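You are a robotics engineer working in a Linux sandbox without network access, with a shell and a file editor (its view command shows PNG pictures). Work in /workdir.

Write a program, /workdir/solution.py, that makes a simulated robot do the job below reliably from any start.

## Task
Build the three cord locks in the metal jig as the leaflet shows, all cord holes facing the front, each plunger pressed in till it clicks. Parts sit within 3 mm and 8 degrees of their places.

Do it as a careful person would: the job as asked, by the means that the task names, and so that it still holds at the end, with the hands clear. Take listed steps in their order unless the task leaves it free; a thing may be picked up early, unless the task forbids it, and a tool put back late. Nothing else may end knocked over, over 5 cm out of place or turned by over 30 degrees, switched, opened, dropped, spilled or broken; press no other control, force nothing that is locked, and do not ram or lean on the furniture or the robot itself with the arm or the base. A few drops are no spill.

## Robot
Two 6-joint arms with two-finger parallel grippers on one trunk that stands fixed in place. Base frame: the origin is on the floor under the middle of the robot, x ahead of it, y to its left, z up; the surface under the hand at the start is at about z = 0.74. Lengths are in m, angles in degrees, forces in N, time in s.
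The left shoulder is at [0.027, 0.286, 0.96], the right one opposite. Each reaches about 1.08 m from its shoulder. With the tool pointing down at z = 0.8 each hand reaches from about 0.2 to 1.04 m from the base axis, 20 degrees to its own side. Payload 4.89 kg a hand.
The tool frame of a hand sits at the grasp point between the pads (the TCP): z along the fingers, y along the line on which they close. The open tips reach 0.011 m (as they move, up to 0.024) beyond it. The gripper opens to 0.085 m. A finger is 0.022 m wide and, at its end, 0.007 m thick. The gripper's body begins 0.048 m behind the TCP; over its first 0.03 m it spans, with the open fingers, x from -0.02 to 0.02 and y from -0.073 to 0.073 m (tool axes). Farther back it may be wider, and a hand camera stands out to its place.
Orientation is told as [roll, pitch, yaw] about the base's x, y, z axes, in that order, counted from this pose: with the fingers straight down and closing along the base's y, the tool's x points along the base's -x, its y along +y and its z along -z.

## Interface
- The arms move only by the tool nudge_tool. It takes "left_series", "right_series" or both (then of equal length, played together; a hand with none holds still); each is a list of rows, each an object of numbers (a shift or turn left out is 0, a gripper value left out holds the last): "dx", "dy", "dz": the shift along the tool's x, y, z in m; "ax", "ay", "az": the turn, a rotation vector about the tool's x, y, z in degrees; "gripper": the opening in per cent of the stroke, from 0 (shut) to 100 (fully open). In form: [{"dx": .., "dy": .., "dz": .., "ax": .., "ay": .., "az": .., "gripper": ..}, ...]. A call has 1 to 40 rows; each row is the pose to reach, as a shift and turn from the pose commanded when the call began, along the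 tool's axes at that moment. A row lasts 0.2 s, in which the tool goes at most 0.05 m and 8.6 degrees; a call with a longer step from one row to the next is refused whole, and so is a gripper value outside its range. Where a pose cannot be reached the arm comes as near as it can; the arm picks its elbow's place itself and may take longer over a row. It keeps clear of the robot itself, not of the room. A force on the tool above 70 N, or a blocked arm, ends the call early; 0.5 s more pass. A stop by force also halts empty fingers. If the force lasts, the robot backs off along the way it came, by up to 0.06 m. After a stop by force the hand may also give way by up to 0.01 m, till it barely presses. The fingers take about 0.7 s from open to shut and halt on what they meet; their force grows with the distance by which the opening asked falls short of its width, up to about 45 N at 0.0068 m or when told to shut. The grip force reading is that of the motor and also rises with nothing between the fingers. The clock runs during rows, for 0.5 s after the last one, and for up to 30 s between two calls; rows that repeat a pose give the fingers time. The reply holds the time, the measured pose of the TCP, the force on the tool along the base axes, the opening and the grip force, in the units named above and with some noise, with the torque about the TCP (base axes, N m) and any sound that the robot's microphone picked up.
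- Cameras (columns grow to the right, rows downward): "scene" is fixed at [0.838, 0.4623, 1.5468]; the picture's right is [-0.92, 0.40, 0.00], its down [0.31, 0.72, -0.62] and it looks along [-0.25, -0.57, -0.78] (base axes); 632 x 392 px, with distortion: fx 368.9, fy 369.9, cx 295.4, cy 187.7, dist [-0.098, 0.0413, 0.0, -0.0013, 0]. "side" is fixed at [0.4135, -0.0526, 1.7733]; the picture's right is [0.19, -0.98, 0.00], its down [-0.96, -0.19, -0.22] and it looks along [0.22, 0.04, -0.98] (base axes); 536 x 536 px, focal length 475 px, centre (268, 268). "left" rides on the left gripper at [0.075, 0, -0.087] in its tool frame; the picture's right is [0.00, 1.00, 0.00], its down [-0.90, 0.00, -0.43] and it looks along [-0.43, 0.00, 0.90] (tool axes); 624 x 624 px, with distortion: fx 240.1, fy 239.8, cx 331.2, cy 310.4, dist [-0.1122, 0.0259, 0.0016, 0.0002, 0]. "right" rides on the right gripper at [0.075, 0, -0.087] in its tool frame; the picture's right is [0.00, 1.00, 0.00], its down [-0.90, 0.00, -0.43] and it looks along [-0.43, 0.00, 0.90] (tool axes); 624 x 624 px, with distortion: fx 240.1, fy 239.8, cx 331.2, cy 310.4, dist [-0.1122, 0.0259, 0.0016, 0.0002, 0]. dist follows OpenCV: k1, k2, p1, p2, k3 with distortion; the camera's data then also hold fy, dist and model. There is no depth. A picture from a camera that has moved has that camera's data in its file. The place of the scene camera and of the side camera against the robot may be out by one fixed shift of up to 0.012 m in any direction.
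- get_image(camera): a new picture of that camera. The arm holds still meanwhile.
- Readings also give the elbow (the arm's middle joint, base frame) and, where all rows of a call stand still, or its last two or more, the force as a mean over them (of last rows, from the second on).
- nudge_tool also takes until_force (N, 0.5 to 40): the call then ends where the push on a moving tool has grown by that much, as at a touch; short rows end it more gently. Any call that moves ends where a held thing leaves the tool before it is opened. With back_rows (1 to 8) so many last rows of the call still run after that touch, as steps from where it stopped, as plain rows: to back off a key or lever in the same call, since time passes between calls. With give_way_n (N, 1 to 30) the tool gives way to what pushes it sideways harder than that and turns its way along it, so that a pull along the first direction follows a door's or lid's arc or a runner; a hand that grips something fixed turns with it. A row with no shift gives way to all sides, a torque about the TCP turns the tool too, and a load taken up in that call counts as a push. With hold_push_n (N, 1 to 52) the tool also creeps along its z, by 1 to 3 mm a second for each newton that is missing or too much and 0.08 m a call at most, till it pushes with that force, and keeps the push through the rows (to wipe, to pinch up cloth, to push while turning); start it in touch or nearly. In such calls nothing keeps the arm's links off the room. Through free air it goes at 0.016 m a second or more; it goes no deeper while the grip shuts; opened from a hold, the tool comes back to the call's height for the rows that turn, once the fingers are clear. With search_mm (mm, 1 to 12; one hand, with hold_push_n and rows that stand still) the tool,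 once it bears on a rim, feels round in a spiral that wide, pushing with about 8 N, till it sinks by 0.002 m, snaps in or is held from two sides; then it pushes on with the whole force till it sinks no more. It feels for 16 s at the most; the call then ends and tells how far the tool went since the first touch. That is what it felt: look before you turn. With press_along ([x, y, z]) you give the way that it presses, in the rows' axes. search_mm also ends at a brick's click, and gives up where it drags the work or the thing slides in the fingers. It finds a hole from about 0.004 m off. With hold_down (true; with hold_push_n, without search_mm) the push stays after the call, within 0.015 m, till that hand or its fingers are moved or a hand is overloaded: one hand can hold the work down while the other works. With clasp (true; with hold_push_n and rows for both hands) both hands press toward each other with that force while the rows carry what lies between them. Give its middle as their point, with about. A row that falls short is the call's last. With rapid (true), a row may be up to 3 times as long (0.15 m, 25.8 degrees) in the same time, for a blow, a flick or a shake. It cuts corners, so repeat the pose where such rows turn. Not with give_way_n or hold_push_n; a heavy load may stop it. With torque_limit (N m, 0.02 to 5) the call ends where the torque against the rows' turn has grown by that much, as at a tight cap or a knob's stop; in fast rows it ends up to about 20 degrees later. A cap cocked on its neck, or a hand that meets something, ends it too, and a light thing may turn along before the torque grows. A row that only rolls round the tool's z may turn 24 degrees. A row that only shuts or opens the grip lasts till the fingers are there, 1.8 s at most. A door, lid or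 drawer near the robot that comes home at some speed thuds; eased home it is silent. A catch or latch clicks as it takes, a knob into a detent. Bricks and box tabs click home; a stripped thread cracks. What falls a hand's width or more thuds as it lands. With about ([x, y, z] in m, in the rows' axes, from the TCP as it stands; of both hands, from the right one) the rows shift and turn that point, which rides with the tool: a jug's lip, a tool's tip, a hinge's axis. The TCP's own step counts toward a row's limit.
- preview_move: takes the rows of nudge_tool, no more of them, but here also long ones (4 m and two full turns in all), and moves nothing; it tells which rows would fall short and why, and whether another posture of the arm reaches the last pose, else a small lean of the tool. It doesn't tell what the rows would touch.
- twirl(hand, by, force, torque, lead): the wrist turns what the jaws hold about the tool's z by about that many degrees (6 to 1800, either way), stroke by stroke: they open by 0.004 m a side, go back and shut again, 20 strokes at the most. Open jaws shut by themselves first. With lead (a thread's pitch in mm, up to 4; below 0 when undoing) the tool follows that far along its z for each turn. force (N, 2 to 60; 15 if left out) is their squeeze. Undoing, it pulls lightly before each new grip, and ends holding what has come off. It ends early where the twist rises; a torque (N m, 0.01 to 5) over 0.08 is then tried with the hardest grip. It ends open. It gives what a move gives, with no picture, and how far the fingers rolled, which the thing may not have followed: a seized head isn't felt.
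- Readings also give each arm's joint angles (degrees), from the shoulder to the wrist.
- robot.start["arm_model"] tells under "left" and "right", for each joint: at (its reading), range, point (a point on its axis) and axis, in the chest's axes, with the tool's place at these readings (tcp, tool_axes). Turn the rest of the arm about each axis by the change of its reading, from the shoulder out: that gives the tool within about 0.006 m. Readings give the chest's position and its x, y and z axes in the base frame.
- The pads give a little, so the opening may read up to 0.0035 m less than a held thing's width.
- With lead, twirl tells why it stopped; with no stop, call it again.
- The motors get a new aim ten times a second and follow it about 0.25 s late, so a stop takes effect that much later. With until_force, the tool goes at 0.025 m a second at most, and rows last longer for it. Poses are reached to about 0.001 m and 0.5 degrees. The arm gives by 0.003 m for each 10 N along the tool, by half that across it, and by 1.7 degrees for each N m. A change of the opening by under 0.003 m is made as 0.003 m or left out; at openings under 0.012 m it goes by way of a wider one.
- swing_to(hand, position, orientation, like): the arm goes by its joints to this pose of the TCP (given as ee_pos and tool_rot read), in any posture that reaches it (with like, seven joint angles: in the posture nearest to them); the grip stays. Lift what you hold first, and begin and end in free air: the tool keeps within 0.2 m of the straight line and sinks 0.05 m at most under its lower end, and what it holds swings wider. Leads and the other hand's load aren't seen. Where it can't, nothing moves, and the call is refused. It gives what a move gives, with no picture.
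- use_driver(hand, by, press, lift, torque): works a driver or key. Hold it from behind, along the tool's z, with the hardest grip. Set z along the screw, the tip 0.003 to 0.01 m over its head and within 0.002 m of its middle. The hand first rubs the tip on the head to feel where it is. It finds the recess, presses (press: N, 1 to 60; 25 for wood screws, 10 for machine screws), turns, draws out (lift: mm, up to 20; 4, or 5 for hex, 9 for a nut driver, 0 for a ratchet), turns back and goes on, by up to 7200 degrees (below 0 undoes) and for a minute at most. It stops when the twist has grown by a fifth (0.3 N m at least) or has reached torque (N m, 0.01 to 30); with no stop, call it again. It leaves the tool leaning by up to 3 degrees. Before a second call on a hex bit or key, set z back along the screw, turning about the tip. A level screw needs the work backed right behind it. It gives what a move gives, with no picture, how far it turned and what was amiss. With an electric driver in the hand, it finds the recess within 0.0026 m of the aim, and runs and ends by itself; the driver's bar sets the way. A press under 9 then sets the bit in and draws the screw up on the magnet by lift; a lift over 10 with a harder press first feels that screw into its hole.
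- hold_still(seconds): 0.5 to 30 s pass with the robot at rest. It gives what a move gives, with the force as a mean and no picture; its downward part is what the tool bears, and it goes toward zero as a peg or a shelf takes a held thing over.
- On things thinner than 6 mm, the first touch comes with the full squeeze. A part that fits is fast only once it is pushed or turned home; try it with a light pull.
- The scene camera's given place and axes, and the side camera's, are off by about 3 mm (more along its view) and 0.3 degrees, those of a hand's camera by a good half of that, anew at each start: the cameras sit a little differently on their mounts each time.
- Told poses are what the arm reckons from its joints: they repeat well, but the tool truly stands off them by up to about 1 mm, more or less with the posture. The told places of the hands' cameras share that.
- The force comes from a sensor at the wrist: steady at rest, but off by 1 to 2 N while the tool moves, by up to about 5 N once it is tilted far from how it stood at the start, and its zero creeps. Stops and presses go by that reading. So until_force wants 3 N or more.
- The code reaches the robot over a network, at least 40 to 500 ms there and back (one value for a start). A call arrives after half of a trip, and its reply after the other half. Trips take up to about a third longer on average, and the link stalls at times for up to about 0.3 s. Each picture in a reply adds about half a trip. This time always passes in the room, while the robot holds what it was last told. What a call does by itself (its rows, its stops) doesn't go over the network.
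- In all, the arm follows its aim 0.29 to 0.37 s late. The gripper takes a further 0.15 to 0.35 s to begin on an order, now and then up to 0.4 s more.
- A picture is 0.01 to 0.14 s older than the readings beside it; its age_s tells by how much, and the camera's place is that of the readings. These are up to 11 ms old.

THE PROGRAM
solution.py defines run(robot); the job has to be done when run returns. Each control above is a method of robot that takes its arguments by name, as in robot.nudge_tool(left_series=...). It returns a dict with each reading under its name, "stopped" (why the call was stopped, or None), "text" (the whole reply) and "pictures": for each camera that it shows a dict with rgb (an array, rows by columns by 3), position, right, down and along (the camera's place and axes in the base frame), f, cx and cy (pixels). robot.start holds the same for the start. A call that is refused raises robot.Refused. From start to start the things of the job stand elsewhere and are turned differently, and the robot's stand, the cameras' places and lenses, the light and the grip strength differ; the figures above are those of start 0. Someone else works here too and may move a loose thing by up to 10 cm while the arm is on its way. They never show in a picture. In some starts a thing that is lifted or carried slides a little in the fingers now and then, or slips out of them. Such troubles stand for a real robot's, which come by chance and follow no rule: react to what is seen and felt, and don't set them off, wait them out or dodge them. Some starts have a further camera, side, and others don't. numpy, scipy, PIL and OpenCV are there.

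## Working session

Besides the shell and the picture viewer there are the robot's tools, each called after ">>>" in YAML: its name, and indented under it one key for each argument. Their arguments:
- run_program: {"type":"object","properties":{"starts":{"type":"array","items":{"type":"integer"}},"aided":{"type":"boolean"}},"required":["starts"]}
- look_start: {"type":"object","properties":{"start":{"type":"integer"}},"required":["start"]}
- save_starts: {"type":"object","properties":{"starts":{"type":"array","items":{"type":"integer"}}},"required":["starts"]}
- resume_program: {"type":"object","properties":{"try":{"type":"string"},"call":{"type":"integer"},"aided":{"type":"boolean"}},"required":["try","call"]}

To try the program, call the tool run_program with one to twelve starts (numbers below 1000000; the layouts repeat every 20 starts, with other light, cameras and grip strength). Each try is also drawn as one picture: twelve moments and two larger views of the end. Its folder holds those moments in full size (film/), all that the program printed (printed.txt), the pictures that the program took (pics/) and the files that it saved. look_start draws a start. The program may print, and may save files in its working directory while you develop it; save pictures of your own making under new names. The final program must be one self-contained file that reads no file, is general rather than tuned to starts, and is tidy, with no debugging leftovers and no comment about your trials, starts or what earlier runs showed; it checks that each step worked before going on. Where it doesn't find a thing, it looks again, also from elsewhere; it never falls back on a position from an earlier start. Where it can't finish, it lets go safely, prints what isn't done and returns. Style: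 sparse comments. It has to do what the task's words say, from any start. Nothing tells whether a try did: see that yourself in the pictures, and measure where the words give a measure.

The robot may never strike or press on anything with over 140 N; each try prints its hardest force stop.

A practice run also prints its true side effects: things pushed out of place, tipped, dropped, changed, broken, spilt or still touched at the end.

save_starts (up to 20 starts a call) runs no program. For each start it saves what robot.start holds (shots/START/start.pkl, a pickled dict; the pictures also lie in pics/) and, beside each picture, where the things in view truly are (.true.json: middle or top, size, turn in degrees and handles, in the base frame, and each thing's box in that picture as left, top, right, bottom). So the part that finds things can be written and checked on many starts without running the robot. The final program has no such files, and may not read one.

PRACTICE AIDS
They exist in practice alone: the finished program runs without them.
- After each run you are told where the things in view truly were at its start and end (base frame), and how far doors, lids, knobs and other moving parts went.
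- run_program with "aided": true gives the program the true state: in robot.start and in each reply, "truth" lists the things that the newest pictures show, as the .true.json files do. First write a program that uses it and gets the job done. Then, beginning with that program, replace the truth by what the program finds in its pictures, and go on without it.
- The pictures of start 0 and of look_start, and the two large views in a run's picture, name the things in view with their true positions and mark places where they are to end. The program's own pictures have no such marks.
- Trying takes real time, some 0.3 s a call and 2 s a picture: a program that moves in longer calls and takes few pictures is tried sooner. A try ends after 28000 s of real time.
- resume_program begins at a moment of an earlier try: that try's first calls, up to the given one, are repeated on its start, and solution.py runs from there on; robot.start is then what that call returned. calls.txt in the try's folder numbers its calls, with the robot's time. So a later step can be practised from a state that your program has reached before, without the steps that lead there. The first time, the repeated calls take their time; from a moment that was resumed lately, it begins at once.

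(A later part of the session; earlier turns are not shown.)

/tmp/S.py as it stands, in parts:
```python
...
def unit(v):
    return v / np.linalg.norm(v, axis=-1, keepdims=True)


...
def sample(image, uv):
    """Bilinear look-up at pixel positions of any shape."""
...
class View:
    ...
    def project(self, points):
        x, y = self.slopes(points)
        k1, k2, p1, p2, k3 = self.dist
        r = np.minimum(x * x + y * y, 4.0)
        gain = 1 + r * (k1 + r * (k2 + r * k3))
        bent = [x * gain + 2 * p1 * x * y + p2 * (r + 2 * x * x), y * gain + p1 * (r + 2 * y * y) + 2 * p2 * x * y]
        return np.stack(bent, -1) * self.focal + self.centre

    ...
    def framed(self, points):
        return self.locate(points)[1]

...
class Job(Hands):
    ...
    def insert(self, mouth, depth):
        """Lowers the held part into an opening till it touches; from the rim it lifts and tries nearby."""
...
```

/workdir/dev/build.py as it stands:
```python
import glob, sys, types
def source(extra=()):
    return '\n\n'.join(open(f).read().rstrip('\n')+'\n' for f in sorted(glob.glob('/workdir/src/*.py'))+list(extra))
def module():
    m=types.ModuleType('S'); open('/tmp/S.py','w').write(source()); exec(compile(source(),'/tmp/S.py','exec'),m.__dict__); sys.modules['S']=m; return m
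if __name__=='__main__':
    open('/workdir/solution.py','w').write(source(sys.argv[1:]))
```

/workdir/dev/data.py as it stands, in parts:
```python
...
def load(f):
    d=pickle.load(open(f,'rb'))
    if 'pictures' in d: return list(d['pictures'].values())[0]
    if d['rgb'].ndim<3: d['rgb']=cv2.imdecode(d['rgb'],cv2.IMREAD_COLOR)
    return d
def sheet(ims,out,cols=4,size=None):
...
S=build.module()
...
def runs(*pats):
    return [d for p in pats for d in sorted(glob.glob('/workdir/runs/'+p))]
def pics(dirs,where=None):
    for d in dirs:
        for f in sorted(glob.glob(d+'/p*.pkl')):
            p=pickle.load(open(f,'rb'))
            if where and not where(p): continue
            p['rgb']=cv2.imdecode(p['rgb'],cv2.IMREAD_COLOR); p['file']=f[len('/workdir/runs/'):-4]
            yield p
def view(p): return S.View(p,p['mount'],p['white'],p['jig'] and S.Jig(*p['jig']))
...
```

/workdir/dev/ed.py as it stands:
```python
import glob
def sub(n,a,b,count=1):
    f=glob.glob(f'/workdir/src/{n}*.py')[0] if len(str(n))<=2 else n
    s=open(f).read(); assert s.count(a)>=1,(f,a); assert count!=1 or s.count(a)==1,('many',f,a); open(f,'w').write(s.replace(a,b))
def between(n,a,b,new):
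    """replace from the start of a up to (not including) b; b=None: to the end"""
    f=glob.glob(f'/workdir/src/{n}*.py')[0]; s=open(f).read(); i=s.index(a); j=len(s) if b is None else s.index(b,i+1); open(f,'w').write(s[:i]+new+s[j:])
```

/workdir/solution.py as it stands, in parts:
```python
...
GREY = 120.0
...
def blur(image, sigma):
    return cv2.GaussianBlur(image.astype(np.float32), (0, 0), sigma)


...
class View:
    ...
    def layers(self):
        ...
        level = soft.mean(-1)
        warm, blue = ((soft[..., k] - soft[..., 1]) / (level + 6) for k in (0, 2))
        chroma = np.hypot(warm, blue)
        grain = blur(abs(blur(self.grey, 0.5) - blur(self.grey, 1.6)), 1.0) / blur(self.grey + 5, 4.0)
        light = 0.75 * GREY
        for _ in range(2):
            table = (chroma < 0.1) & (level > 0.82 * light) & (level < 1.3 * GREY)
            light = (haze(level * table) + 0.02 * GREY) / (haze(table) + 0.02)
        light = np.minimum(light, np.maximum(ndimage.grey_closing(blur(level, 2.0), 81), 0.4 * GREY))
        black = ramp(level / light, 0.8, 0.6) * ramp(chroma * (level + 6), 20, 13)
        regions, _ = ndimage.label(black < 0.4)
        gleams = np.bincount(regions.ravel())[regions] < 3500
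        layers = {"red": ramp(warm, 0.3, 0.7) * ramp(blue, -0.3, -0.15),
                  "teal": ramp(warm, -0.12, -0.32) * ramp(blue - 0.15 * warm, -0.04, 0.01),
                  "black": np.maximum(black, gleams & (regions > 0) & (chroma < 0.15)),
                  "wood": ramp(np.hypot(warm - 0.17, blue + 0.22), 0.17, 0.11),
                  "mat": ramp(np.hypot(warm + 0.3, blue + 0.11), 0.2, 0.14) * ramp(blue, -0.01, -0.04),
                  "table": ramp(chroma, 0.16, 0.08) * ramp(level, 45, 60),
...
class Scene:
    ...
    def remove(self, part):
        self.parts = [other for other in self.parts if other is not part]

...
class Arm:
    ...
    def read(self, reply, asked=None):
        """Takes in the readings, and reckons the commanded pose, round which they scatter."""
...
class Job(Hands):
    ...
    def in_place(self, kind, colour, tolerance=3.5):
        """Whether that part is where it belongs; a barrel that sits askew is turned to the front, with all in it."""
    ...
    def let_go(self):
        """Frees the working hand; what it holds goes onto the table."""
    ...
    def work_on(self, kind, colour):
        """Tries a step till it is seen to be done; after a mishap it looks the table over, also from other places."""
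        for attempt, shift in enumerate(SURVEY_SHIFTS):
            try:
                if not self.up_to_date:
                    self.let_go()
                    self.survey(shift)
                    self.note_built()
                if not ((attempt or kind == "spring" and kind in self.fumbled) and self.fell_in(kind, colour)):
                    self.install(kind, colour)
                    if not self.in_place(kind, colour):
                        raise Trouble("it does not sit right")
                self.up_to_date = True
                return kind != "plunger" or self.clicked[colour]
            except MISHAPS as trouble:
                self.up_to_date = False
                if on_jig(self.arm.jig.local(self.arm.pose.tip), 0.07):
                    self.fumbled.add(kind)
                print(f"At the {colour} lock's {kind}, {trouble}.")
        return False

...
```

View /workdir/v/show.png

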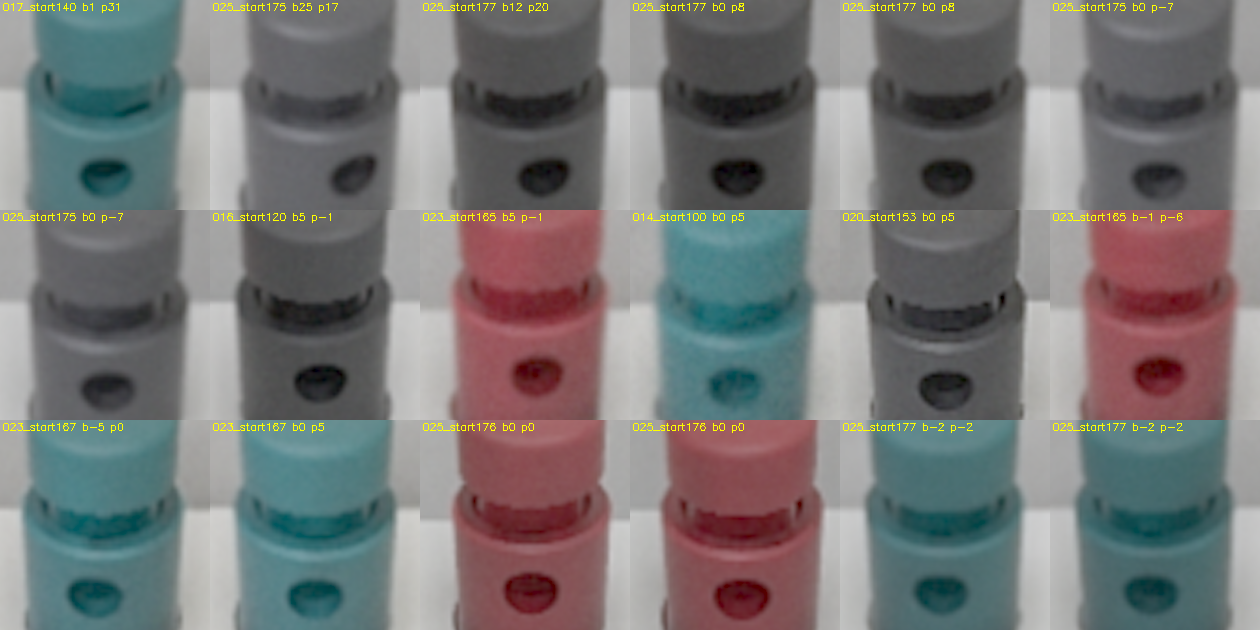

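```bash
cd /workdir && export OMP_NUM_THREADS=1 OPENBLAS_NUM_THREADS=1; grep -E "FAULT|At the" runs/017_start140/printed.txt | tail -3; python dev/t_all.py new sfirst rest > dev/res/new.txt 2>&1; cat dev/res/new.txt | tail -40
```

```text
At the red lock's plunger, the red plunger slipped out of the fingers; looking again.
FAULT drop teal plunger [  0. -57.  50.] p159
At the teal lock's plunger, the teal plunger slipped out of the fingers; looking again.
Still running in the background as job /tmp/bash_jobs.1000/6a1891759036 (pid 23830).
```

```bash
cd /workdir && sleep 400; cat dev/res/new.txt
```

```text
== sfirst 84 / 84 base 0 extra plastic [] extra springs 0 924s
```

```bash
cd /workdir && cat dev/res/new.txt
```

```text
== sfirst 84 / 84 base 0 extra plastic [] extra springs 0 924s
== rest 621 / 621 base 0 extra plastic [] extra springs 0 712s
```

```bash
cd /workdir && export OMP_NUM_THREADS=1 OPENBLAS_NUM_THREADS=1; ls v | head -50; cat dev/t_fuzz.py; cat > /tmp/t.py <<'E'
import sys; sys.path.insert(0,'/workdir/dev')
from data import *
best=[]
for d in runs('025_start173','024_start172','024_start170'):
    for p in pics([d],lambda p:p['jig'] is not None):
        t=[t for t in p['truth'] or [] if 'leaflet' in t['name']]
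        if not t: continue
        v=view(p); c=np.array(t[0]['centre'])
        if v.framed(c+np.array([[0,.1,0],[0,-.1,0],[0,0,.08],[0,0,-.08]])).all(): best.append((np.linalg.norm(v.origin-c)/ (S.unit(c-v.origin)@v.axes[:,2])**2,p['file'],c))
best.sort(key=lambda b:b[0]); print(best[:3])
ims=[]
for _,f,c in best[:2]:
    v=view(load('runs/'+f+'.pkl')); up=np.array([np.sin(.2),0,np.cos(.2)])
    g=c+np.linspace(.15,-.15,600)[:,None,None]*up+np.linspace(.2,-.2,800)[None,:,None]*np.array([0,1,0])
    ims.append(S.sample(v.rgb,v.project(g)))
sheet(ims,'v/show.png',2)
E
python /tmp/t.py 2>&1 | tail
```

```text
a.png
b.png
coil.png
inhand_barrel.png
inhand_plunger.png
inhand_spring.png
look.png
nov.png
nova.png
novb.png
novc.png
novd.png
show.png
side0.png
side1.png
sj.png
sj2.png
t104.png
t88.png
tx.png
import sys; sys.path.insert(0,'/workdir/dev')
from data import *
import traceback,time,warnings
MM=1e-3; g=np.random.default_rng(int(sys.argv[1])); t0=time.time(); seen={}; n=0
warnings.simplefilter('error',RuntimeWarning)
files=glob.glob('/workdir/runs/02*/p*.pkl')+glob.glob('/workdir/runs/018*/p*.pkl')
while time.time()-t0<float(sys.argv[2]):
    f=files[g.integers(len(files))]; k=int(f[-7:-4]); P=[]
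    for j in range(k,k+g.integers(1,4)):
        try: P.append(load(f[:-7]+'%03d.pkl'%j))
        except FileNotFoundError: pass
    P=[p for p in P if p['jig']]
    if not P: continue
    vs=[view(p) for p in P]; jig=vs[0].jig; col=g.choice(list(S.POCKETS)); kind=g.choice(list(S.SHAPES)); T=jig.origin[2]-0.016
    seat=jig.pocket(col) if g.random()<0.5 else np.r_[P[0]['tip'][:2]+g.normal(0,g.choice([0.02,0.08]),2),jig.origin[2]-0.011]
    built=lambda k:S.Part(k,col,seat+S.MIDDLE_LEVEL[k]*S.UP,brim=seat[2]+S.SHOWS_FROM[k])
    fl=np.array([[(0,0)],[(0,0),(0.012,0),(0.012,0.004)],[(0.016,0),(0.016,0.011)]][g.integers(3)],float)+[T,0]
    held=S.Part(kind,col,g.normal(0,0.004,3),S.unit(np.r_[g.normal(0,0.1,2),-1]),None if kind=='spring' else np.array([1.,0,0]))
    for name,fn in dict(c1=lambda:S.confirm(vs,built('barrel'),3*MM),c2=lambda:S.confirm(vs,built('plunger'),3*MM),coil=lambda:S.coil_in_bore(vs[-1],built('barrel')),
        hol=lambda:S.hollow(vs,built('barrel')),hole=lambda:S.find_hole(vs[:1],built('barrel'),1*MM),ident=lambda:S.identify(vs,S.Part(kind,col,seat+0.01*S.UP),fl),hand=lambda:S.in_hand(vs[0],pose(P[0]),held)).items():
        n+=1
        try: fn()
        except Exception as e:
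            tb=[x for x in traceback.extract_tb(e.__traceback__) if x.filename=='/tmp/S.py']; key=(name,type(e).__name__,str(e)[:50],tuple('%s:%d'%(x.name,x.lineno) for x in tb[-3:]))
            seen[key]=seen.get(key,0)+1
print(n)
for k,v in seen.items(): print(v,k)
[]
Traceback (most recent call last):
  File "/tmp/t.py", line 16, in <module>
    sheet(ims,'v/show.png',2)
    ~~~~~^^^^^^^^^^^^^^^^^^^^
  File "/workdir/dev/data.py", line 9, in sheet
    h,w=ims[0].shape[:2]
        ~~~^^^
IndexError: list index out of range
```

```bash
cd /workdir && export OMP_NUM_THREADS=1 OPENBLAS_NUM_THREADS=1; cat > /tmp/t.py <<'E'
import sys; sys.path.insert(0,'/workdir/dev')
from data import *
c=np.array([0.878,0.055,0.873]); best=[]
for p in pics(runs('025_start173'),lambda p:p['jig'] is not None and p['lean']>15):
    v=view(p)
    n=v.framed(c+np.array([[0,y,z] for y in(-.15,0,.15) for z in (-.1,0,.1)])).sum()
    q=(c+np.array([[0,y,z] for y in(-.15,0,.15) for z in (-.1,0,.1)])); uv=v.project(q); n=((uv>0)&(uv<624)).all(1).sum()
    best.append((-n,np.linalg.norm(v.origin-c),p['file']))
best.sort(); print(best[:3]); ims=[]
for _,_,f in best[:2]:
    v=view(load('runs/'+f+'.pkl')); up=np.array([np.sin(.2),0,np.cos(.2)])
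    g=c+np.linspace(.15,-.15,500)[:,None,None]*up+np.linspace(.2,-.2,660)[None,:,None]*np.array([0,1,0])
    ims.append(S.sample(v.rgb,v.project(g)))
sheet(ims,'v/show.png',2)
E
python /tmp/t.py 2>&1 | tail -3; ls pics | head; python dev/t_fuzz.py 7 240 2>&1 | tail
```

```text
[(np.int64(-9), np.float64(0.33032647228927337), '025_start173/p052'), (np.int64(-9), np.float64(0.3305760647209759), '025_start173/p177'), (np.int64(-9), np.float64(0.33098841617861907), '025_start173/p020')]
2842
```

View /workdir/v/show.png

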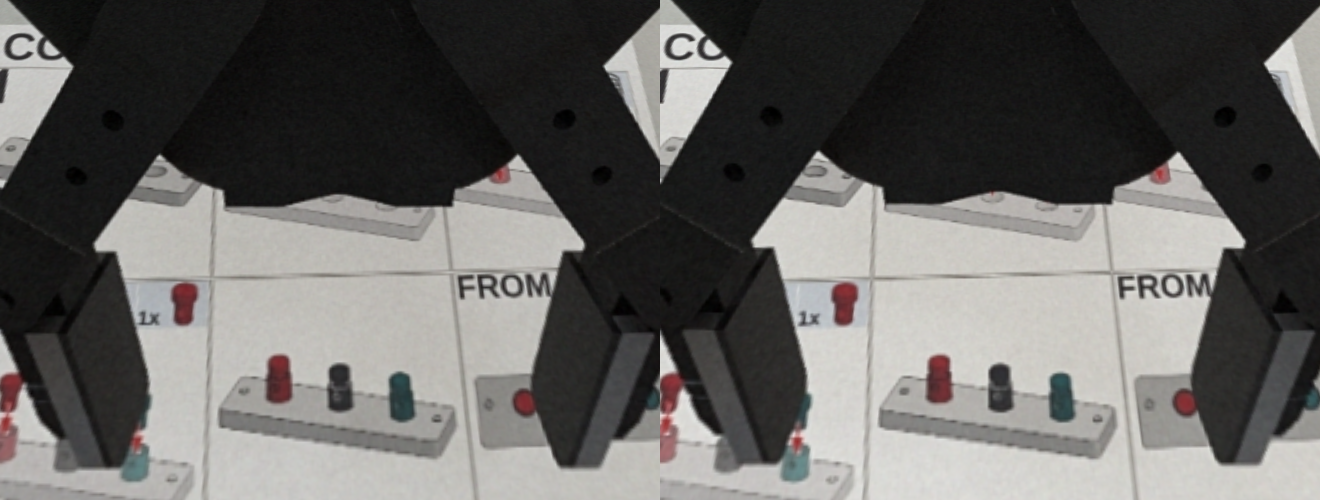

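```bash
cd /workdir && export OMP_NUM_THREADS=1 OPENBLAS_NUM_THREADS=1; cat > /tmp/e6.py <<'E'
import sys; sys.path.insert(0,'/workdir/dev')
from ed import *
sub(20,'''        light = np.minimum(light, np.maximum(ndimage.grey_closing(blur(level, 2.0), 81), 0.4 * GREY))
''','''        shadows = ndimage.grey_closing(blur(level, 2.0), 81)  # keeps only dark patches wider than any part
        light = np.minimum(light, np.maximum(shadows, 0.4 * GREY))
''')
sub(80,'''            self.let_go()
            for step in [step for step in self.done if step[0] == "plunger"]:
                self.done.remove(step)
                if self.in_place(*step):
                    self.done.append(step)
''','''            self.check_locks()

    def check_locks(self):
        """Looks at the finished locks once more."""
        self.let_go()
        for step in [step for step in self.done if step[0] == "plunger"]:
            self.done.remove(step)
            if self.in_place(*step):
                self.done.append(step)
''')
E
python /tmp/e6.py; python dev/build.py; cp solution.py dev/clean_026.py; wc -l solution.py; awk 'length>120' solution.py; python - <<'E'
import ast,re
s=open('/workdir/solution.py').read(); t=ast.parse(s)
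names=[n.name for n in ast.walk(t) if isinstance(n,(ast.FunctionDef,ast.ClassDef))]+[x.id for n in t.body if isinstance(n,ast.Assign) for g in n.targets for x in ast.walk(g) if isinstance(x,ast.Name)]
print('unused:',[n for n in names if len(re.findall(r'\b'+n+r'\b',s))<2 and n!='run'])
print([l for l in s.splitlines() if re.search(r'truth|open\(|pickle|FAULT|practice|print\(',l)])
print([l.strip() for l in s.splitlines() if '#' in l and '-----' not in l])
E
sed -n '/^    def install/,$p' solution.py
```

```text
1584 solution.py
unused: []
['                print(f"At the {colour} lock\'s {kind}, {trouble}.")', '                print(f"While withdrawing, {trouble}.")', '        print(f"Stopping: {trouble}.")', '        print("Not done: " + ", ".join(left) + "." if left else "All three cord locks are built.")']
['# A picture that cannot be worked out is dealt with like any other trouble.', 'shadows = ndimage.grey_closing(blur(level, 2.0), 81)  # keeps only dark patches wider than any part', "# Cylinders as (radius, from, to) along the axis, counted from the part's middle.", '# Stances for close pictures: cost, lean, and how far the fingertips are past the spot.', "# Stances for a look over the table: ahead of the jig, to the arm's own side, and lean.", 'self.fumbled = set()  # the kinds of part with which something went wrong at the jig', '# Steel hardly shows against steel, and lettering looks like coils.', '# The barrel may have been nudged round, which cannot be put right once the plunger is in.']
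    def install(self, kind, colour):
        if kind == "plunger" and self.fumbled:
            # The barrel may have been nudged round, which cannot be put right once the plunger is in.
            self.find_standing(kind, colour)
            self.in_place("barrel", colour, 5.5)
        mouth = self.seats[colour] + MOUTH_LEVEL[kind] * UP
        self.fetch(kind, colour, mouth + 8 * MM * UP)
        arm = self.arm
        arm.clicked = False
        self.insert(arm.jig.place(mouth), WAY_IN[kind])
        if kind == "plunger":
            arm.feel_down(arm.pose.raised(-0.02), 20.0, 1 * MM)
            self.clicked[colour] = arm.clicked
        self.release()
        if kind == "plunger" and not arm.clicked:
            self.press_again(colour)
            self.clicked[colour] = arm.clicked

    def inspect(self, kind, colour):
        """The barrel in that pocket, if close pictures show it and this part of its lock in their places."""
        self.take_arm_for(self.seat(colour), stay=True)
        spot = self.seat(colour) + 0.02 * UP
        views = self.vantage(spot) + self.vantage(spot, above=True)
        if len(views) < 2:
            raise Trouble(f"there is no clear view of the {colour} pocket")
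        barrel = confirm(views, self.built("barrel", colour), 0.05 * MM if kind == "plunger" else 3 * MM)
        if barrel is None:
            return None
        pocket = np.array([0, POCKETS[colour]])
        self.seats[colour][:2] = pocket + np.clip(self.arm.jig.local(barrel.centre)[:2] - pocket, -1 * MM, 1 * MM)
        if kind == "spring":
            if not coil_in_bore(views[1], barrel):
                views[1:] = self.vantage(spot, -np.copysign(60, self.arm.pose.yaw), above=True)
            return barrel if any(coil_in_bore(view, barrel) for view in views[1:]) else None
        if kind == "plunger":
            there = confirm(views, self.built(kind, colour), 3 * MM) and hollow(views[1:], barrel) < 0.15
        else:
            there = hollow(views, barrel) > 0.25
        barrel, clarity = find_hole(views[:1], barrel, 1 * MM)
        return barrel if there and clarity > 1.4 else None

    def in_place(self, kind, colour, tolerance=3.5):
        """Whether that part is where it belongs; a barrel that sits askew is turned to the front, with all in it."""
        for limit in tolerance + np.array([0.0, 0.5, 1.5, 2.5]):
            barrel = self.inspect(kind, colour)
            if barrel is None:
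                break
            if kind == "spring" or abs(wrap(bearing(barrel.hole) - self.arm.jig.yaw, 180)) < limit:
                return True
            self.grasp(barrel, *self.approach(barrel, top_grasps(barrel)))
            self.arm.follow(self.upright_at(barrel.foot + 1.5 * MM * UP))
            self.arm.feel_down(self.upright_at(barrel.foot - 2 * MM * UP), 4.0, 1 * MM)
            self.release()
        return False

    def fell_in(self, kind, colour):
        """Whether a part is in place after a mishap; a plunger that was never pressed goes back to the table."""
        if kind != "plunger" or colour in self.clicked:
            return self.in_place(kind, colour)
        lost = all(part.colour != colour for part in self.loose())
        if self.inspect(kind, colour) or lost and not self.inspect("spring", colour):
            self.clear_away(self.built(kind, colour), self.seat(colour)[2] + BARREL_LENGTH + 2.5 * MM)
        return False

    def let_go(self):
        """Frees the working hand; what it holds goes onto the table."""
        arm = self.arm
        if arm.held:
            arm.rise(0.02)
            self.put_down()
        else:
            arm.grip(arm.width + 10 * MM)
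            arm.rise(0.03)

    def work_on(self, kind, colour):
        """Tries a step till it is seen to be done; after a mishap it looks the table over, also from other places."""
        for attempt, shift in enumerate(SURVEY_SHIFTS):
            try:
                if not self.up_to_date:
                    self.let_go()
                    self.survey(shift)
                    self.note_built()
                if not ((attempt or kind == "spring" and kind in self.fumbled) and self.fell_in(kind, colour)):
                    self.install(kind, colour)
                    if not self.in_place(kind, colour):
                        raise Trouble("it does not sit right")
                self.up_to_date = True
                return kind != "plunger" or self.clicked[colour]
            except MISHAPS as trouble:
                self.up_to_date = False
                if on_jig(self.arm.jig.local(self.arm.pose.tip), 0.07):
                    self.fumbled.add(kind)
                print(f"At the {colour} lock's {kind}, {trouble}.")
        return False

    def build(self):
        self.set_up()
        for index, (kind, colour) in enumerate(STEPS):
            if all(step in self.done for step in STEPS[:index] if step[1] == colour) and self.work_on(kind, colour):
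                self.done.append((kind, colour))
                self.note_built()
        if "plunger" in self.fumbled:
            self.check_locks()

    def check_locks(self):
        """Looks at the finished locks once more."""
        self.let_go()
        for step in [step for step in self.done if step[0] == "plunger"]:
            self.done.remove(step)
            if self.in_place(*step):
                self.done.append(step)

    def withdraw(self):
        for _ in range(3):
            try:
                self.let_go()
                return self.park()
            except MISHAPS as trouble:
                print(f"While withdrawing, {trouble}.")


def run(robot):
    job = Job(robot)
    try:
        job.build()
    except MISHAPS as trouble:
        print(f"Stopping: {trouble}.")
    finally:
        job.withdraw()
        left = [f"{kind} of the {colour} lock" for kind, colour in STEPS if (kind, colour) not in job.done]
        print("Not done: " + ", ".join(left) + "." if left else "All three cord locks are built.")
```

>>> run_program:
  starts: [180,181,182,183,184,185,186]

```text
start 180: the program ran to its end; ended at 498 s after 261 calls; force stops 0; side effects: none; picture: runs/026_start180/film.png
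truly, at the start (base frame, m): red cord lock barrel middle [0.778, 0.236, 0.756], turned 4.0 degrees; cord lock spring middle [0.608, -0.072, 0.747], turned 43.0 degrees; black cord lock barrel middle [0.827, -0.121, 0.756], turned -96.0 degrees; cord lock spring middle [0.757, -0.147, 0.747], turned -4.0 degrees; teal cord lock barrel middle [0.555, -0.122, 0.756], turned 24.0 degrees; cord lock spring middle [0.547, 0.039, 0.747], turned -76.0 degrees; red cord lock plunger middle [0.787, -0.343, 0.763], turned -84.0 degrees; black cord lock plunger middle [0.668, -0.355, 0.763], turned -84.0 degrees; teal cord lock plunger middle [0.727, -0.349, 0.763], turned -84.0 degrees; barrel block middle [0.72, 0.105, 0.746], turned -90.0 degrees; brass bag foot middle [0.66, -0.44, 0.754], turned -90.0 degrees; brass bag foot middle [0.73, -0.44, 0.754], turned -90.0 degrees; brass bag foot middle [0.66, -0.5, 0.754], turned -90.0 degrees; spring block middle [0.724, -0.321, 0.746], turned -84.0 degrees; brass bag foot middle [0.73, -0.5, 0.754], turned -90.0 degrees; leaflet middle [0.978, 0.031, 0.873], turned -96.0 degrees
truly, at the end (base frame, m): red cord lock barrel middle [0.696, -0.02, 0.761], turned 90.0 degrees; cord lock spring middle [0.696, -0.081, 0.756], turned 48.0 degrees; black cord lock barrel middle [0.696, -0.08, 0.761], turned -89.0 degrees; cord lock spring middle [0.697, -0.14, 0.756], turned -9.0 degrees; teal cord lock barrel middle [0.697, -0.14, 0.761], turned 91.0 degrees; red cord lock plunger middle [0.696, -0.02, 0.778], turned -91.0 degrees; black cord lock plunger middle [0.696, -0.08, 0.778], turned -91.0 degrees; teal cord lock plunger middle [0.697, -0.14, 0.778], turned -90.0 degrees; brass bag foot middle [0.66, -0.44, 0.754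], turned -90.0 degrees; brass bag foot middle [0.66, -0.5, 0.754], turned -90.0 degrees; brass bag foot middle [0.73, -0.44, 0.754], turned -90.0 degrees; brass bag foot middle [0.73, -0.5, 0.754], turned -90.0 degrees; spring block middle [0.724, -0.321, 0.746], turned -84.0 degrees
All three cord locks are built.

start 181: the program ran to its end; ended at 605 s after 261 calls; force stops 0; side effects: none; picture: runs/026_start181/film.png
truly, at the start (base frame, m): red cord lock barrel middle [0.5, 0.01, 0.756], turned 16.0 degrees; cord lock spring middle [0.499, -0.32, 0.747], turned 135.0 degrees; black cord lock barrel middle [0.72, 0.011, 0.756], turned 139.0 degrees; cord lock spring middle [0.747, -0.068, 0.747], turned -101.0 degrees; teal cord lock barrel middle [0.704, -0.058, 0.756], turned -31.0 degrees; cord lock spring middle [0.554, -0.301, 0.747], turned -14.0 degrees; red cord lock plunger middle [0.734, -0.26, 0.763], turned -95.0 degrees; black cord lock plunger middle [0.614, -0.249, 0.763], turned -95.0 degrees; teal cord lock plunger middle [0.674, -0.254, 0.763], turned -95.0 degrees; brass bag foot middle [0.61, -0.39, 0.754], turned -90.0 degrees; brass bag foot middle [0.61, -0.45, 0.754], turned -90.0 degrees; brass bag foot middle [0.68, -0.39, 0.754], turned -90.0 degrees; brass bag foot middle [0.68, -0.45, 0.754], turned -90.0 degrees; spring block middle [0.677, -0.226, 0.746], turned -95.0 degrees; barrel block middle [0.67, 0.155, 0.746], turned -90.0 degrees; red bottom panel middle [0.71, -0.62, 0.755], turned -90.0 degrees
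truly, at the end (base frame, m): red cord lock barrel middle [0.645, 0.03, 0.761], turned 91.0 degrees; cord lock spring middle [0.645, 0.03, 0.756], turned 141.0 degrees; black cord lock barrel middle [0.645, -0.03, 0.761], turned 90.0 degrees; cord lock spring middle [0.645, -0.03, 0.756], turned -94.0 degrees; teal cord lock barrel middle [0.646, -0.09, 0.761], turned -90.0 degrees; cord lock spring middle [0.646, -0.09, 0.756], turned -15.0 degrees; red cord lock plunger middle [0.645, 0.03, 0.778], turned -89.0 degrees; black cord lock plunger middle [0.645, -0.03, 0.778], turned -90.0 degrees; teal cord lock plunger middle [0.646, -0.09, 0.778], turned -89.0 degrees; brass bag foot middle [0.61, -0.45, 0.754], turned -90.0 degrees; brass bag foot middle [0.61, -0.39, 0.754], turned -90.0 degrees; brass bag foot middle [0.68, -0.45, 0.754], turned -90.0 degrees; brass bag foot middle [0.68, -0.39, 0.754], turned -90.0 degrees; red bottom panel middle [0.71, -0.62, 0.755], turned -90.0 degrees; spring block middle [0.677, -0.226, 0.746], turned -95.0 degrees; panel rest middle [0.755, -0.62, 0.747], turned -90.0 degrees
All three cord locks are built.

start 182: the program ran to its end; ended at 716 s after 366 calls; force stops 0; side effects: none; picture: runs/026_start182/film.png
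truly, at the start (base frame, m): red cord lock barrel middle [0.729, 0.079, 0.756], turned 120.0 degrees; cord lock spring middle [0.77, -0.088, 0.747], turned -65.0 degrees; black cord lock barrel middle [0.693, 0.17, 0.756], turned -147.0 degrees; cord lock spring middle [0.74, -0.014, 0.747], turned 1.0 degrees; teal cord lock barrel middle [0.717, 0.348, 0.756], turned -20.0 degrees; cord lock spring middle [0.478, -0.196, 0.747], turned -57.0 degrees; red cord lock plunger middle [0.861, -0.117, 0.749], turned -18.0 degrees; black cord lock plunger middle [0.563, -0.156, 0.763], turned -87.0 degrees; teal cord lock plunger middle [0.623, -0.152, 0.763], turned -87.0 degrees; brass bag foot middle [0.61, -0.29, 0.754], turned -90.0 degrees; brass bag foot middle [0.68, -0.29, 0.754], turned -90.0 degrees; spring block middle [0.621, -0.124, 0.746], turned -87.0 degrees; brass bag foot middle [0.61, -0.35, 0.754], turned -90.0 degrees; brass bag foot middle [0.68, -0.35, 0.754], turned -90.0 degrees; barrel block middle [0.67, 0.255, 0.746], turned -90.0 degrees; red bottom panel middle [0.71, -0.52, 0.755], turned -90.0 degrees
truly, at the end (base frame, m): red cord lock barrel middle [0.645, 0.131, 0.761], turned 90.0 degrees; cord lock spring middle [0.645, 0.01, 0.756], turned -80.0 degrees; black cord lock barrel middle [0.646, 0.07, 0.761], turned -90.0 degrees; cord lock spring middle [0.647, 0.07, 0.756], turned 3.0 degrees; teal cord lock barrel middle [0.645, 0.01, 0.761], turned -92.0 degrees; cord lock spring middle [0.645, 0.131, 0.756], turned -129.0 degrees; red cord lock plunger middle [0.645, 0.131, 0.778], turned -90.0 degrees; black cord lock plunger middle [0.646, 0.07, 0.778], turned -90.0 degrees; teal cord lock plunger middle [0.645, 0.01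, 0.778], turned -91.0 degrees; brass bag foot middle [0.61, -0.35, 0.754], turned -90.0 degrees; brass bag foot middle [0.61, -0.29, 0.754], turned -90.0 degrees; brass bag foot middle [0.68, -0.35, 0.754], turned -90.0 degrees; red bottom panel middle [0.71, -0.52, 0.755], turned -90.0 degrees; brass bag foot middle [0.68, -0.29, 0.754], turned -90.0 degrees; barrel block middle [0.67, 0.255, 0.746], turned -90.0 degrees; panel rest middle [0.755, -0.52, 0.747], turned -90.0 degrees
At the red lock's spring, the spring slipped out of the fingers.
All three cord locks are built.

start 183: the program ran to its end; ended at 1008 s after 527 calls; force stops 0; side effects: none; picture: runs/026_start183/film.png
truly, at the start (base frame, m): red cord lock barrel middle [0.586, 0.084, 0.756], turned 151.0 degrees; cord lock spring middle [0.902, 0.137, 0.747], turned 157.0 degrees; black cord lock barrel middle [0.814, 0.106, 0.756], turned 70.0 degrees; cord lock spring middle [0.681, 0.207, 0.747], turned 79.0 degrees; teal cord lock barrel middle [0.85, 0.032, 0.756], turned 97.0 degrees; cord lock spring middle [0.67, 0.082, 0.747], turned 100.0 degrees; red cord lock plunger middle [0.891, -0.153, 0.763], turned -59.0 degrees; black cord lock plunger middle [0.787, -0.214, 0.763], turned -59.0 degrees; teal cord lock plunger middle [0.839, -0.183, 0.763], turned -59.0 degrees; brass bag foot middle [0.71, -0.29, 0.754], turned -90.0 degrees; brass bag foot middle [0.71, -0.35, 0.754], turned -90.0 degrees; brass bag foot middle [0.78, -0.29, 0.754], turned -90.0 degrees; brass bag foot middle [0.78, -0.35, 0.754], turned -90.0 degrees; barrel block middle [0.77, 0.255, 0.746], turned -90.0 degrees; spring block middle [0.825, -0.159, 0.746], turned -59.0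 degrees; red bottom panel middle [0.81, -0.52, 0.755], turned -90.0 degrees
truly, at the end (base frame, m): red cord lock barrel middle [0.745, 0.13, 0.761], turned 91.0 degrees; cord lock spring middle [0.746, 0.01, 0.756], turned -142.0 degrees; black cord lock barrel middle [0.746, 0.071, 0.761], turned 90.0 degrees; cord lock spring middle [0.745, 0.131, 0.756], turned 30.0 degrees; teal cord lock barrel middle [0.746, 0.011, 0.761], turned 89.0 degrees; cord lock spring middle [0.746, 0.071, 0.756], turned 122.0 degrees; red cord lock plunger middle [0.745, 0.13, 0.778], turned -90.0 degrees; black cord lock plunger middle [0.746, 0.071, 0.778], turned -91.0 degrees; teal cord lock plunger middle [0.746, 0.011, 0.778], turned -91.0 degrees; brass bag foot middle [0.71, -0.35, 0.754], turned -90.0 degrees; brass bag foot middle [0.71, -0.29, 0.754], turned -90.0 degrees; brass bag foot middle [0.78, -0.35, 0.754], turned -90.0 degrees; red bottom panel middle [0.81, -0.52, 0.755], turned -90.0 degrees; brass bag foot middle [0.78, -0.29, 0.754], turned -90.0 degrees
At the red lock's barrel, no loose red barrel was found.
At the teal lock's barrel, the teal barrel slipped out of the fingers.
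At the teal lock's barrel, the teal barrel slipped out of the fingers.
At the teal lock's spring, the spring slipped out of the fingers.
All three cord locks are built.

start 184: the program ran to its end; ended at 543 s after 278 calls; force stops 0; side effects: none; picture: runs/026_start184/film.png
truly, at the start (base frame, m): red cord lock barrel middle [0.626, 0.151, 0.756], turned 34.0 degrees; cord lock spring middle [0.595, -0.137, 0.747], turned 37.0 degrees; black cord lock barrel middle [0.704, 0.32, 0.756], turned 109.0 degrees; cord lock spring middle [0.575, 0.081, 0.747], turned -29.0 degrees; teal cord lock barrel middle [0.801, 0.321, 0.756], turned -174.0 degrees; cord lock spring middle [0.778, 0.022, 0.747], turned -68.0 degrees; red cord lock plunger middle [0.874, -0.14, 0.749], turned -47.0 degrees; black cord lock plunger middle [0.654, -0.147, 0.763], turned -93.0 degrees; teal cord lock plunger middle [0.713, -0.151, 0.763], turned -93.0 degrees; spring block middle [0.715, -0.123, 0.746], turned -93.0 degrees; brass bag foot middle [0.66, -0.29, 0.754], turned -90.0 degrees; brass bag foot middle [0.73, -0.29, 0.754], turned -90.0 degrees; brass bag foot middle [0.66, -0.35, 0.754], turned -90.0 degrees; brass bag foot middle [0.73, -0.35, 0.754], turned -90.0 degrees; barrel block middle [0.72, 0.255, 0.746], turned -90.0 degrees; red bottom panel middle [0.76, -0.52, 0.755], turned -90.0 degrees
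truly, at the end (base frame, m): red cord lock barrel middle [0.696, 0.13, 0.761], turned 91.0 degrees; cord lock spring middle [0.696, 0.011, 0.756], turned 62.0 degrees; black cord lock barrel middle [0.696, 0.07, 0.761], turned 89.0 degrees; cord lock spring middle [0.696, 0.13, 0.756], turned -36.0 degrees; teal cord lock barrel middle [0.696, 0.011, 0.761], turned -89.0 degrees; cord lock spring middle [0.696, 0.071, 0.756], turned -92.0 degrees; red cord lock plunger middle [0.696, 0.13, 0.778], turned -91.0 degrees; black cord lock plunger middle [0.696, 0.07, 0.778], turned -91.0 degrees; teal cord lock plunger middle [0.696, 0.011, 0.778], turned -91.0 degrees; brass bag foot middle [0.66, -0.35, 0.754], turned -90.0 degrees; brass bag foot middle [0.66, -0.29, 0.754], turned -90.0 degrees; brass bag foot middle [0.73, -0.35, 0.754], turned -90.0 degrees; red bottom panel middle [0.76, -0.52, 0.755], turned -90.0 degrees; brass bag foot middle [0.73, -0.29, 0.754], turned -90.0 degrees; barrel block middle [0.72, 0.255, 0.746], turned -90.0 degrees; panel rest middle [0.805, -0.52, 0.747], turned -90.0 degrees
All three cord locks are built.

start 185: the program ran to its end; ended at 551 s after 280 calls; force stops 0; side effects: none; picture: runs/026_start185/film.png
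truly, at the start (base frame, m): red cord lock barrel middle [0.73, -0.12, 0.756], turned 16.0 degrees; cord lock spring middle [0.411, -0.033, 0.747], turned -14.0 degrees; black cord lock barrel middle [0.536, 0.03, 0.756], turned 42.0 degrees; cord lock spring middle [0.634, -0.075, 0.747], turned 172.0 degrees; teal cord lock barrel middle [0.517, -0.054, 0.756], turned -73.0 degrees; cord lock spring middle [0.679, 0.065, 0.747], turned -27.0 degrees; red cord lock plunger middle [0.729, -0.168, 0.749], turned -5.0 degrees; black cord lock plunger middle [0.525, -0.295, 0.763], turned -80.0 degrees; teal cord lock plunger middle [0.584, -0.285, 0.763], turned -80.0 degrees; barrel block middle [0.62, 0.155, 0.746], turned -90.0 degrees; spring block middle [0.579, -0.257, 0.746], turned -80.0 degrees; brass bag foot middle [0.56, -0.39, 0.754], turned -90.0 degrees; leaflet middle [0.88, -0.061, 0.873], turned -91.0 degrees; brass bag foot middle [0.63, -0.39, 0.754], turned -90.0 degrees; brass bag foot middle [0.56, -0.45, 0.754], turned -90.0 degrees; brass bag foot middle [0.63, -0.45, 0.754], turned -90.0 degrees
truly, at the end (base frame, m): red cord lock barrel middle [0.595, 0.03, 0.761], turned 89.0 degrees; cord lock spring middle [0.596, -0.031, 0.756], turned -15.0 degrees; black cord lock barrel middle [0.596, -0.03, 0.761], turned 90.0 degrees; cord lock spring middle [0.597, -0.091, 0.756], turned 170.0 degrees; teal cord lock barrel middle [0.596, -0.09, 0.761], turned -91.0 degrees; cord lock spring middle [0.595, 0.031, 0.756], turned -17.0 degrees; red cord lock plunger middle [0.595, 0.03, 0.778], turned 90.0 degrees; black cord lock plunger middle [0.596, -0.03, 0.778], turned -92.0 degrees; teal cord lock plunger middle [0.596, -0.09,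 0.778], turned -90.0 degrees; brass bag foot middle [0.56, -0.45, 0.754], turned -90.0 degrees; brass bag foot middle [0.56, -0.39, 0.754], turned -90.0 degrees; brass bag foot middle [0.63, -0.45, 0.754], turned -90.0 degrees; brass bag foot middle [0.63, -0.39, 0.754], turned -90.0 degrees; spring block middle [0.579, -0.257, 0.746], turned -80.0 degrees; red bottom panel middle [0.66, -0.62, 0.755], turned -90.0 degrees; panel rest middle [0.705, -0.62, 0.747], turned -90.0 degrees
All three cord locks are built.

start 186: the program ran to its end; ended at 582 s after 299 calls; force stops 0; side effects: none; picture: runs/026_start186/film.png
truly, at the start (base frame, m): red cord lock barrel middle [0.631, 0.067, 0.756], turned 97.0 degrees; cord lock spring middle [0.827, -0.001, 0.747], turned -93.0 degrees; black cord lock barrel middle [0.663, 0.013, 0.756], turned 169.0 degrees; cord lock spring middle [0.809, 0.057, 0.747], turned 104.0 degrees; teal cord lock barrel middle [0.85, 0.047, 0.756], turned 178.0 degrees; cord lock spring middle [0.653, -0.301, 0.747], turned -150.0 degrees; red cord lock plunger middle [0.792, -0.278, 0.749], turned -135.0 degrees; black cord lock plunger middle [0.698, -0.205, 0.763], turned -87.0 degrees; teal cord lock plunger middle [0.758, -0.202, 0.763], turned -87.0 degrees; brass bag foot middle [0.71, -0.34, 0.754], turned -90.0 degrees; brass bag foot middle [0.71, -0.4, 0.754], turned -90.0 degrees; brass bag foot middle [0.78, -0.34, 0.754], turned -90.0 degrees; barrel block middle [0.77, 0.205, 0.746], turned -90.0 degrees; brass bag foot middle [0.78, -0.4, 0.754], turned -90.0 degrees; spring block middle [0.757, -0.174, 0.746], turned -87.0 degrees
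truly, at the end (base frame, m): red cord lock barrel middle [0.746, 0.081, 0.761], turned 90.0 degrees; cord lock spring middle [0.746, 0.081, 0.756], turned -104.0 degrees; black cord lock barrel middle [0.745, 0.021, 0.761], turned 89.0 degrees; cord lock spring middle [0.746, 0.02, 0.756], turned 106.0 degrees; teal cord lock barrel middle [0.746, -0.039, 0.761], turned 90.0 degrees; cord lock spring middle [0.746, -0.04, 0.756], turned -152.0 degrees; red cord lock plunger middle [0.746, 0.081, 0.778], turned -91.0 degrees; black cord lock plunger middle [0.745, 0.021, 0.778], turned -90.0 degrees; teal cord lock plunger middle [0.746, -0.039, 0.778], turned -89.0 degrees; brass bag foot middle [0.71, -0.4, 0.754], turned -90.0 degrees; brass bag foot middle [0.71, -0.34, 0.754], turned -90.0 degrees; brass bag foot middle [0.78, -0.4, 0.754], turned -90.0 degrees; brass bag foot middle [0.78, -0.34, 0.754], turned -90.0 degrees
All three cord locks are built.
```

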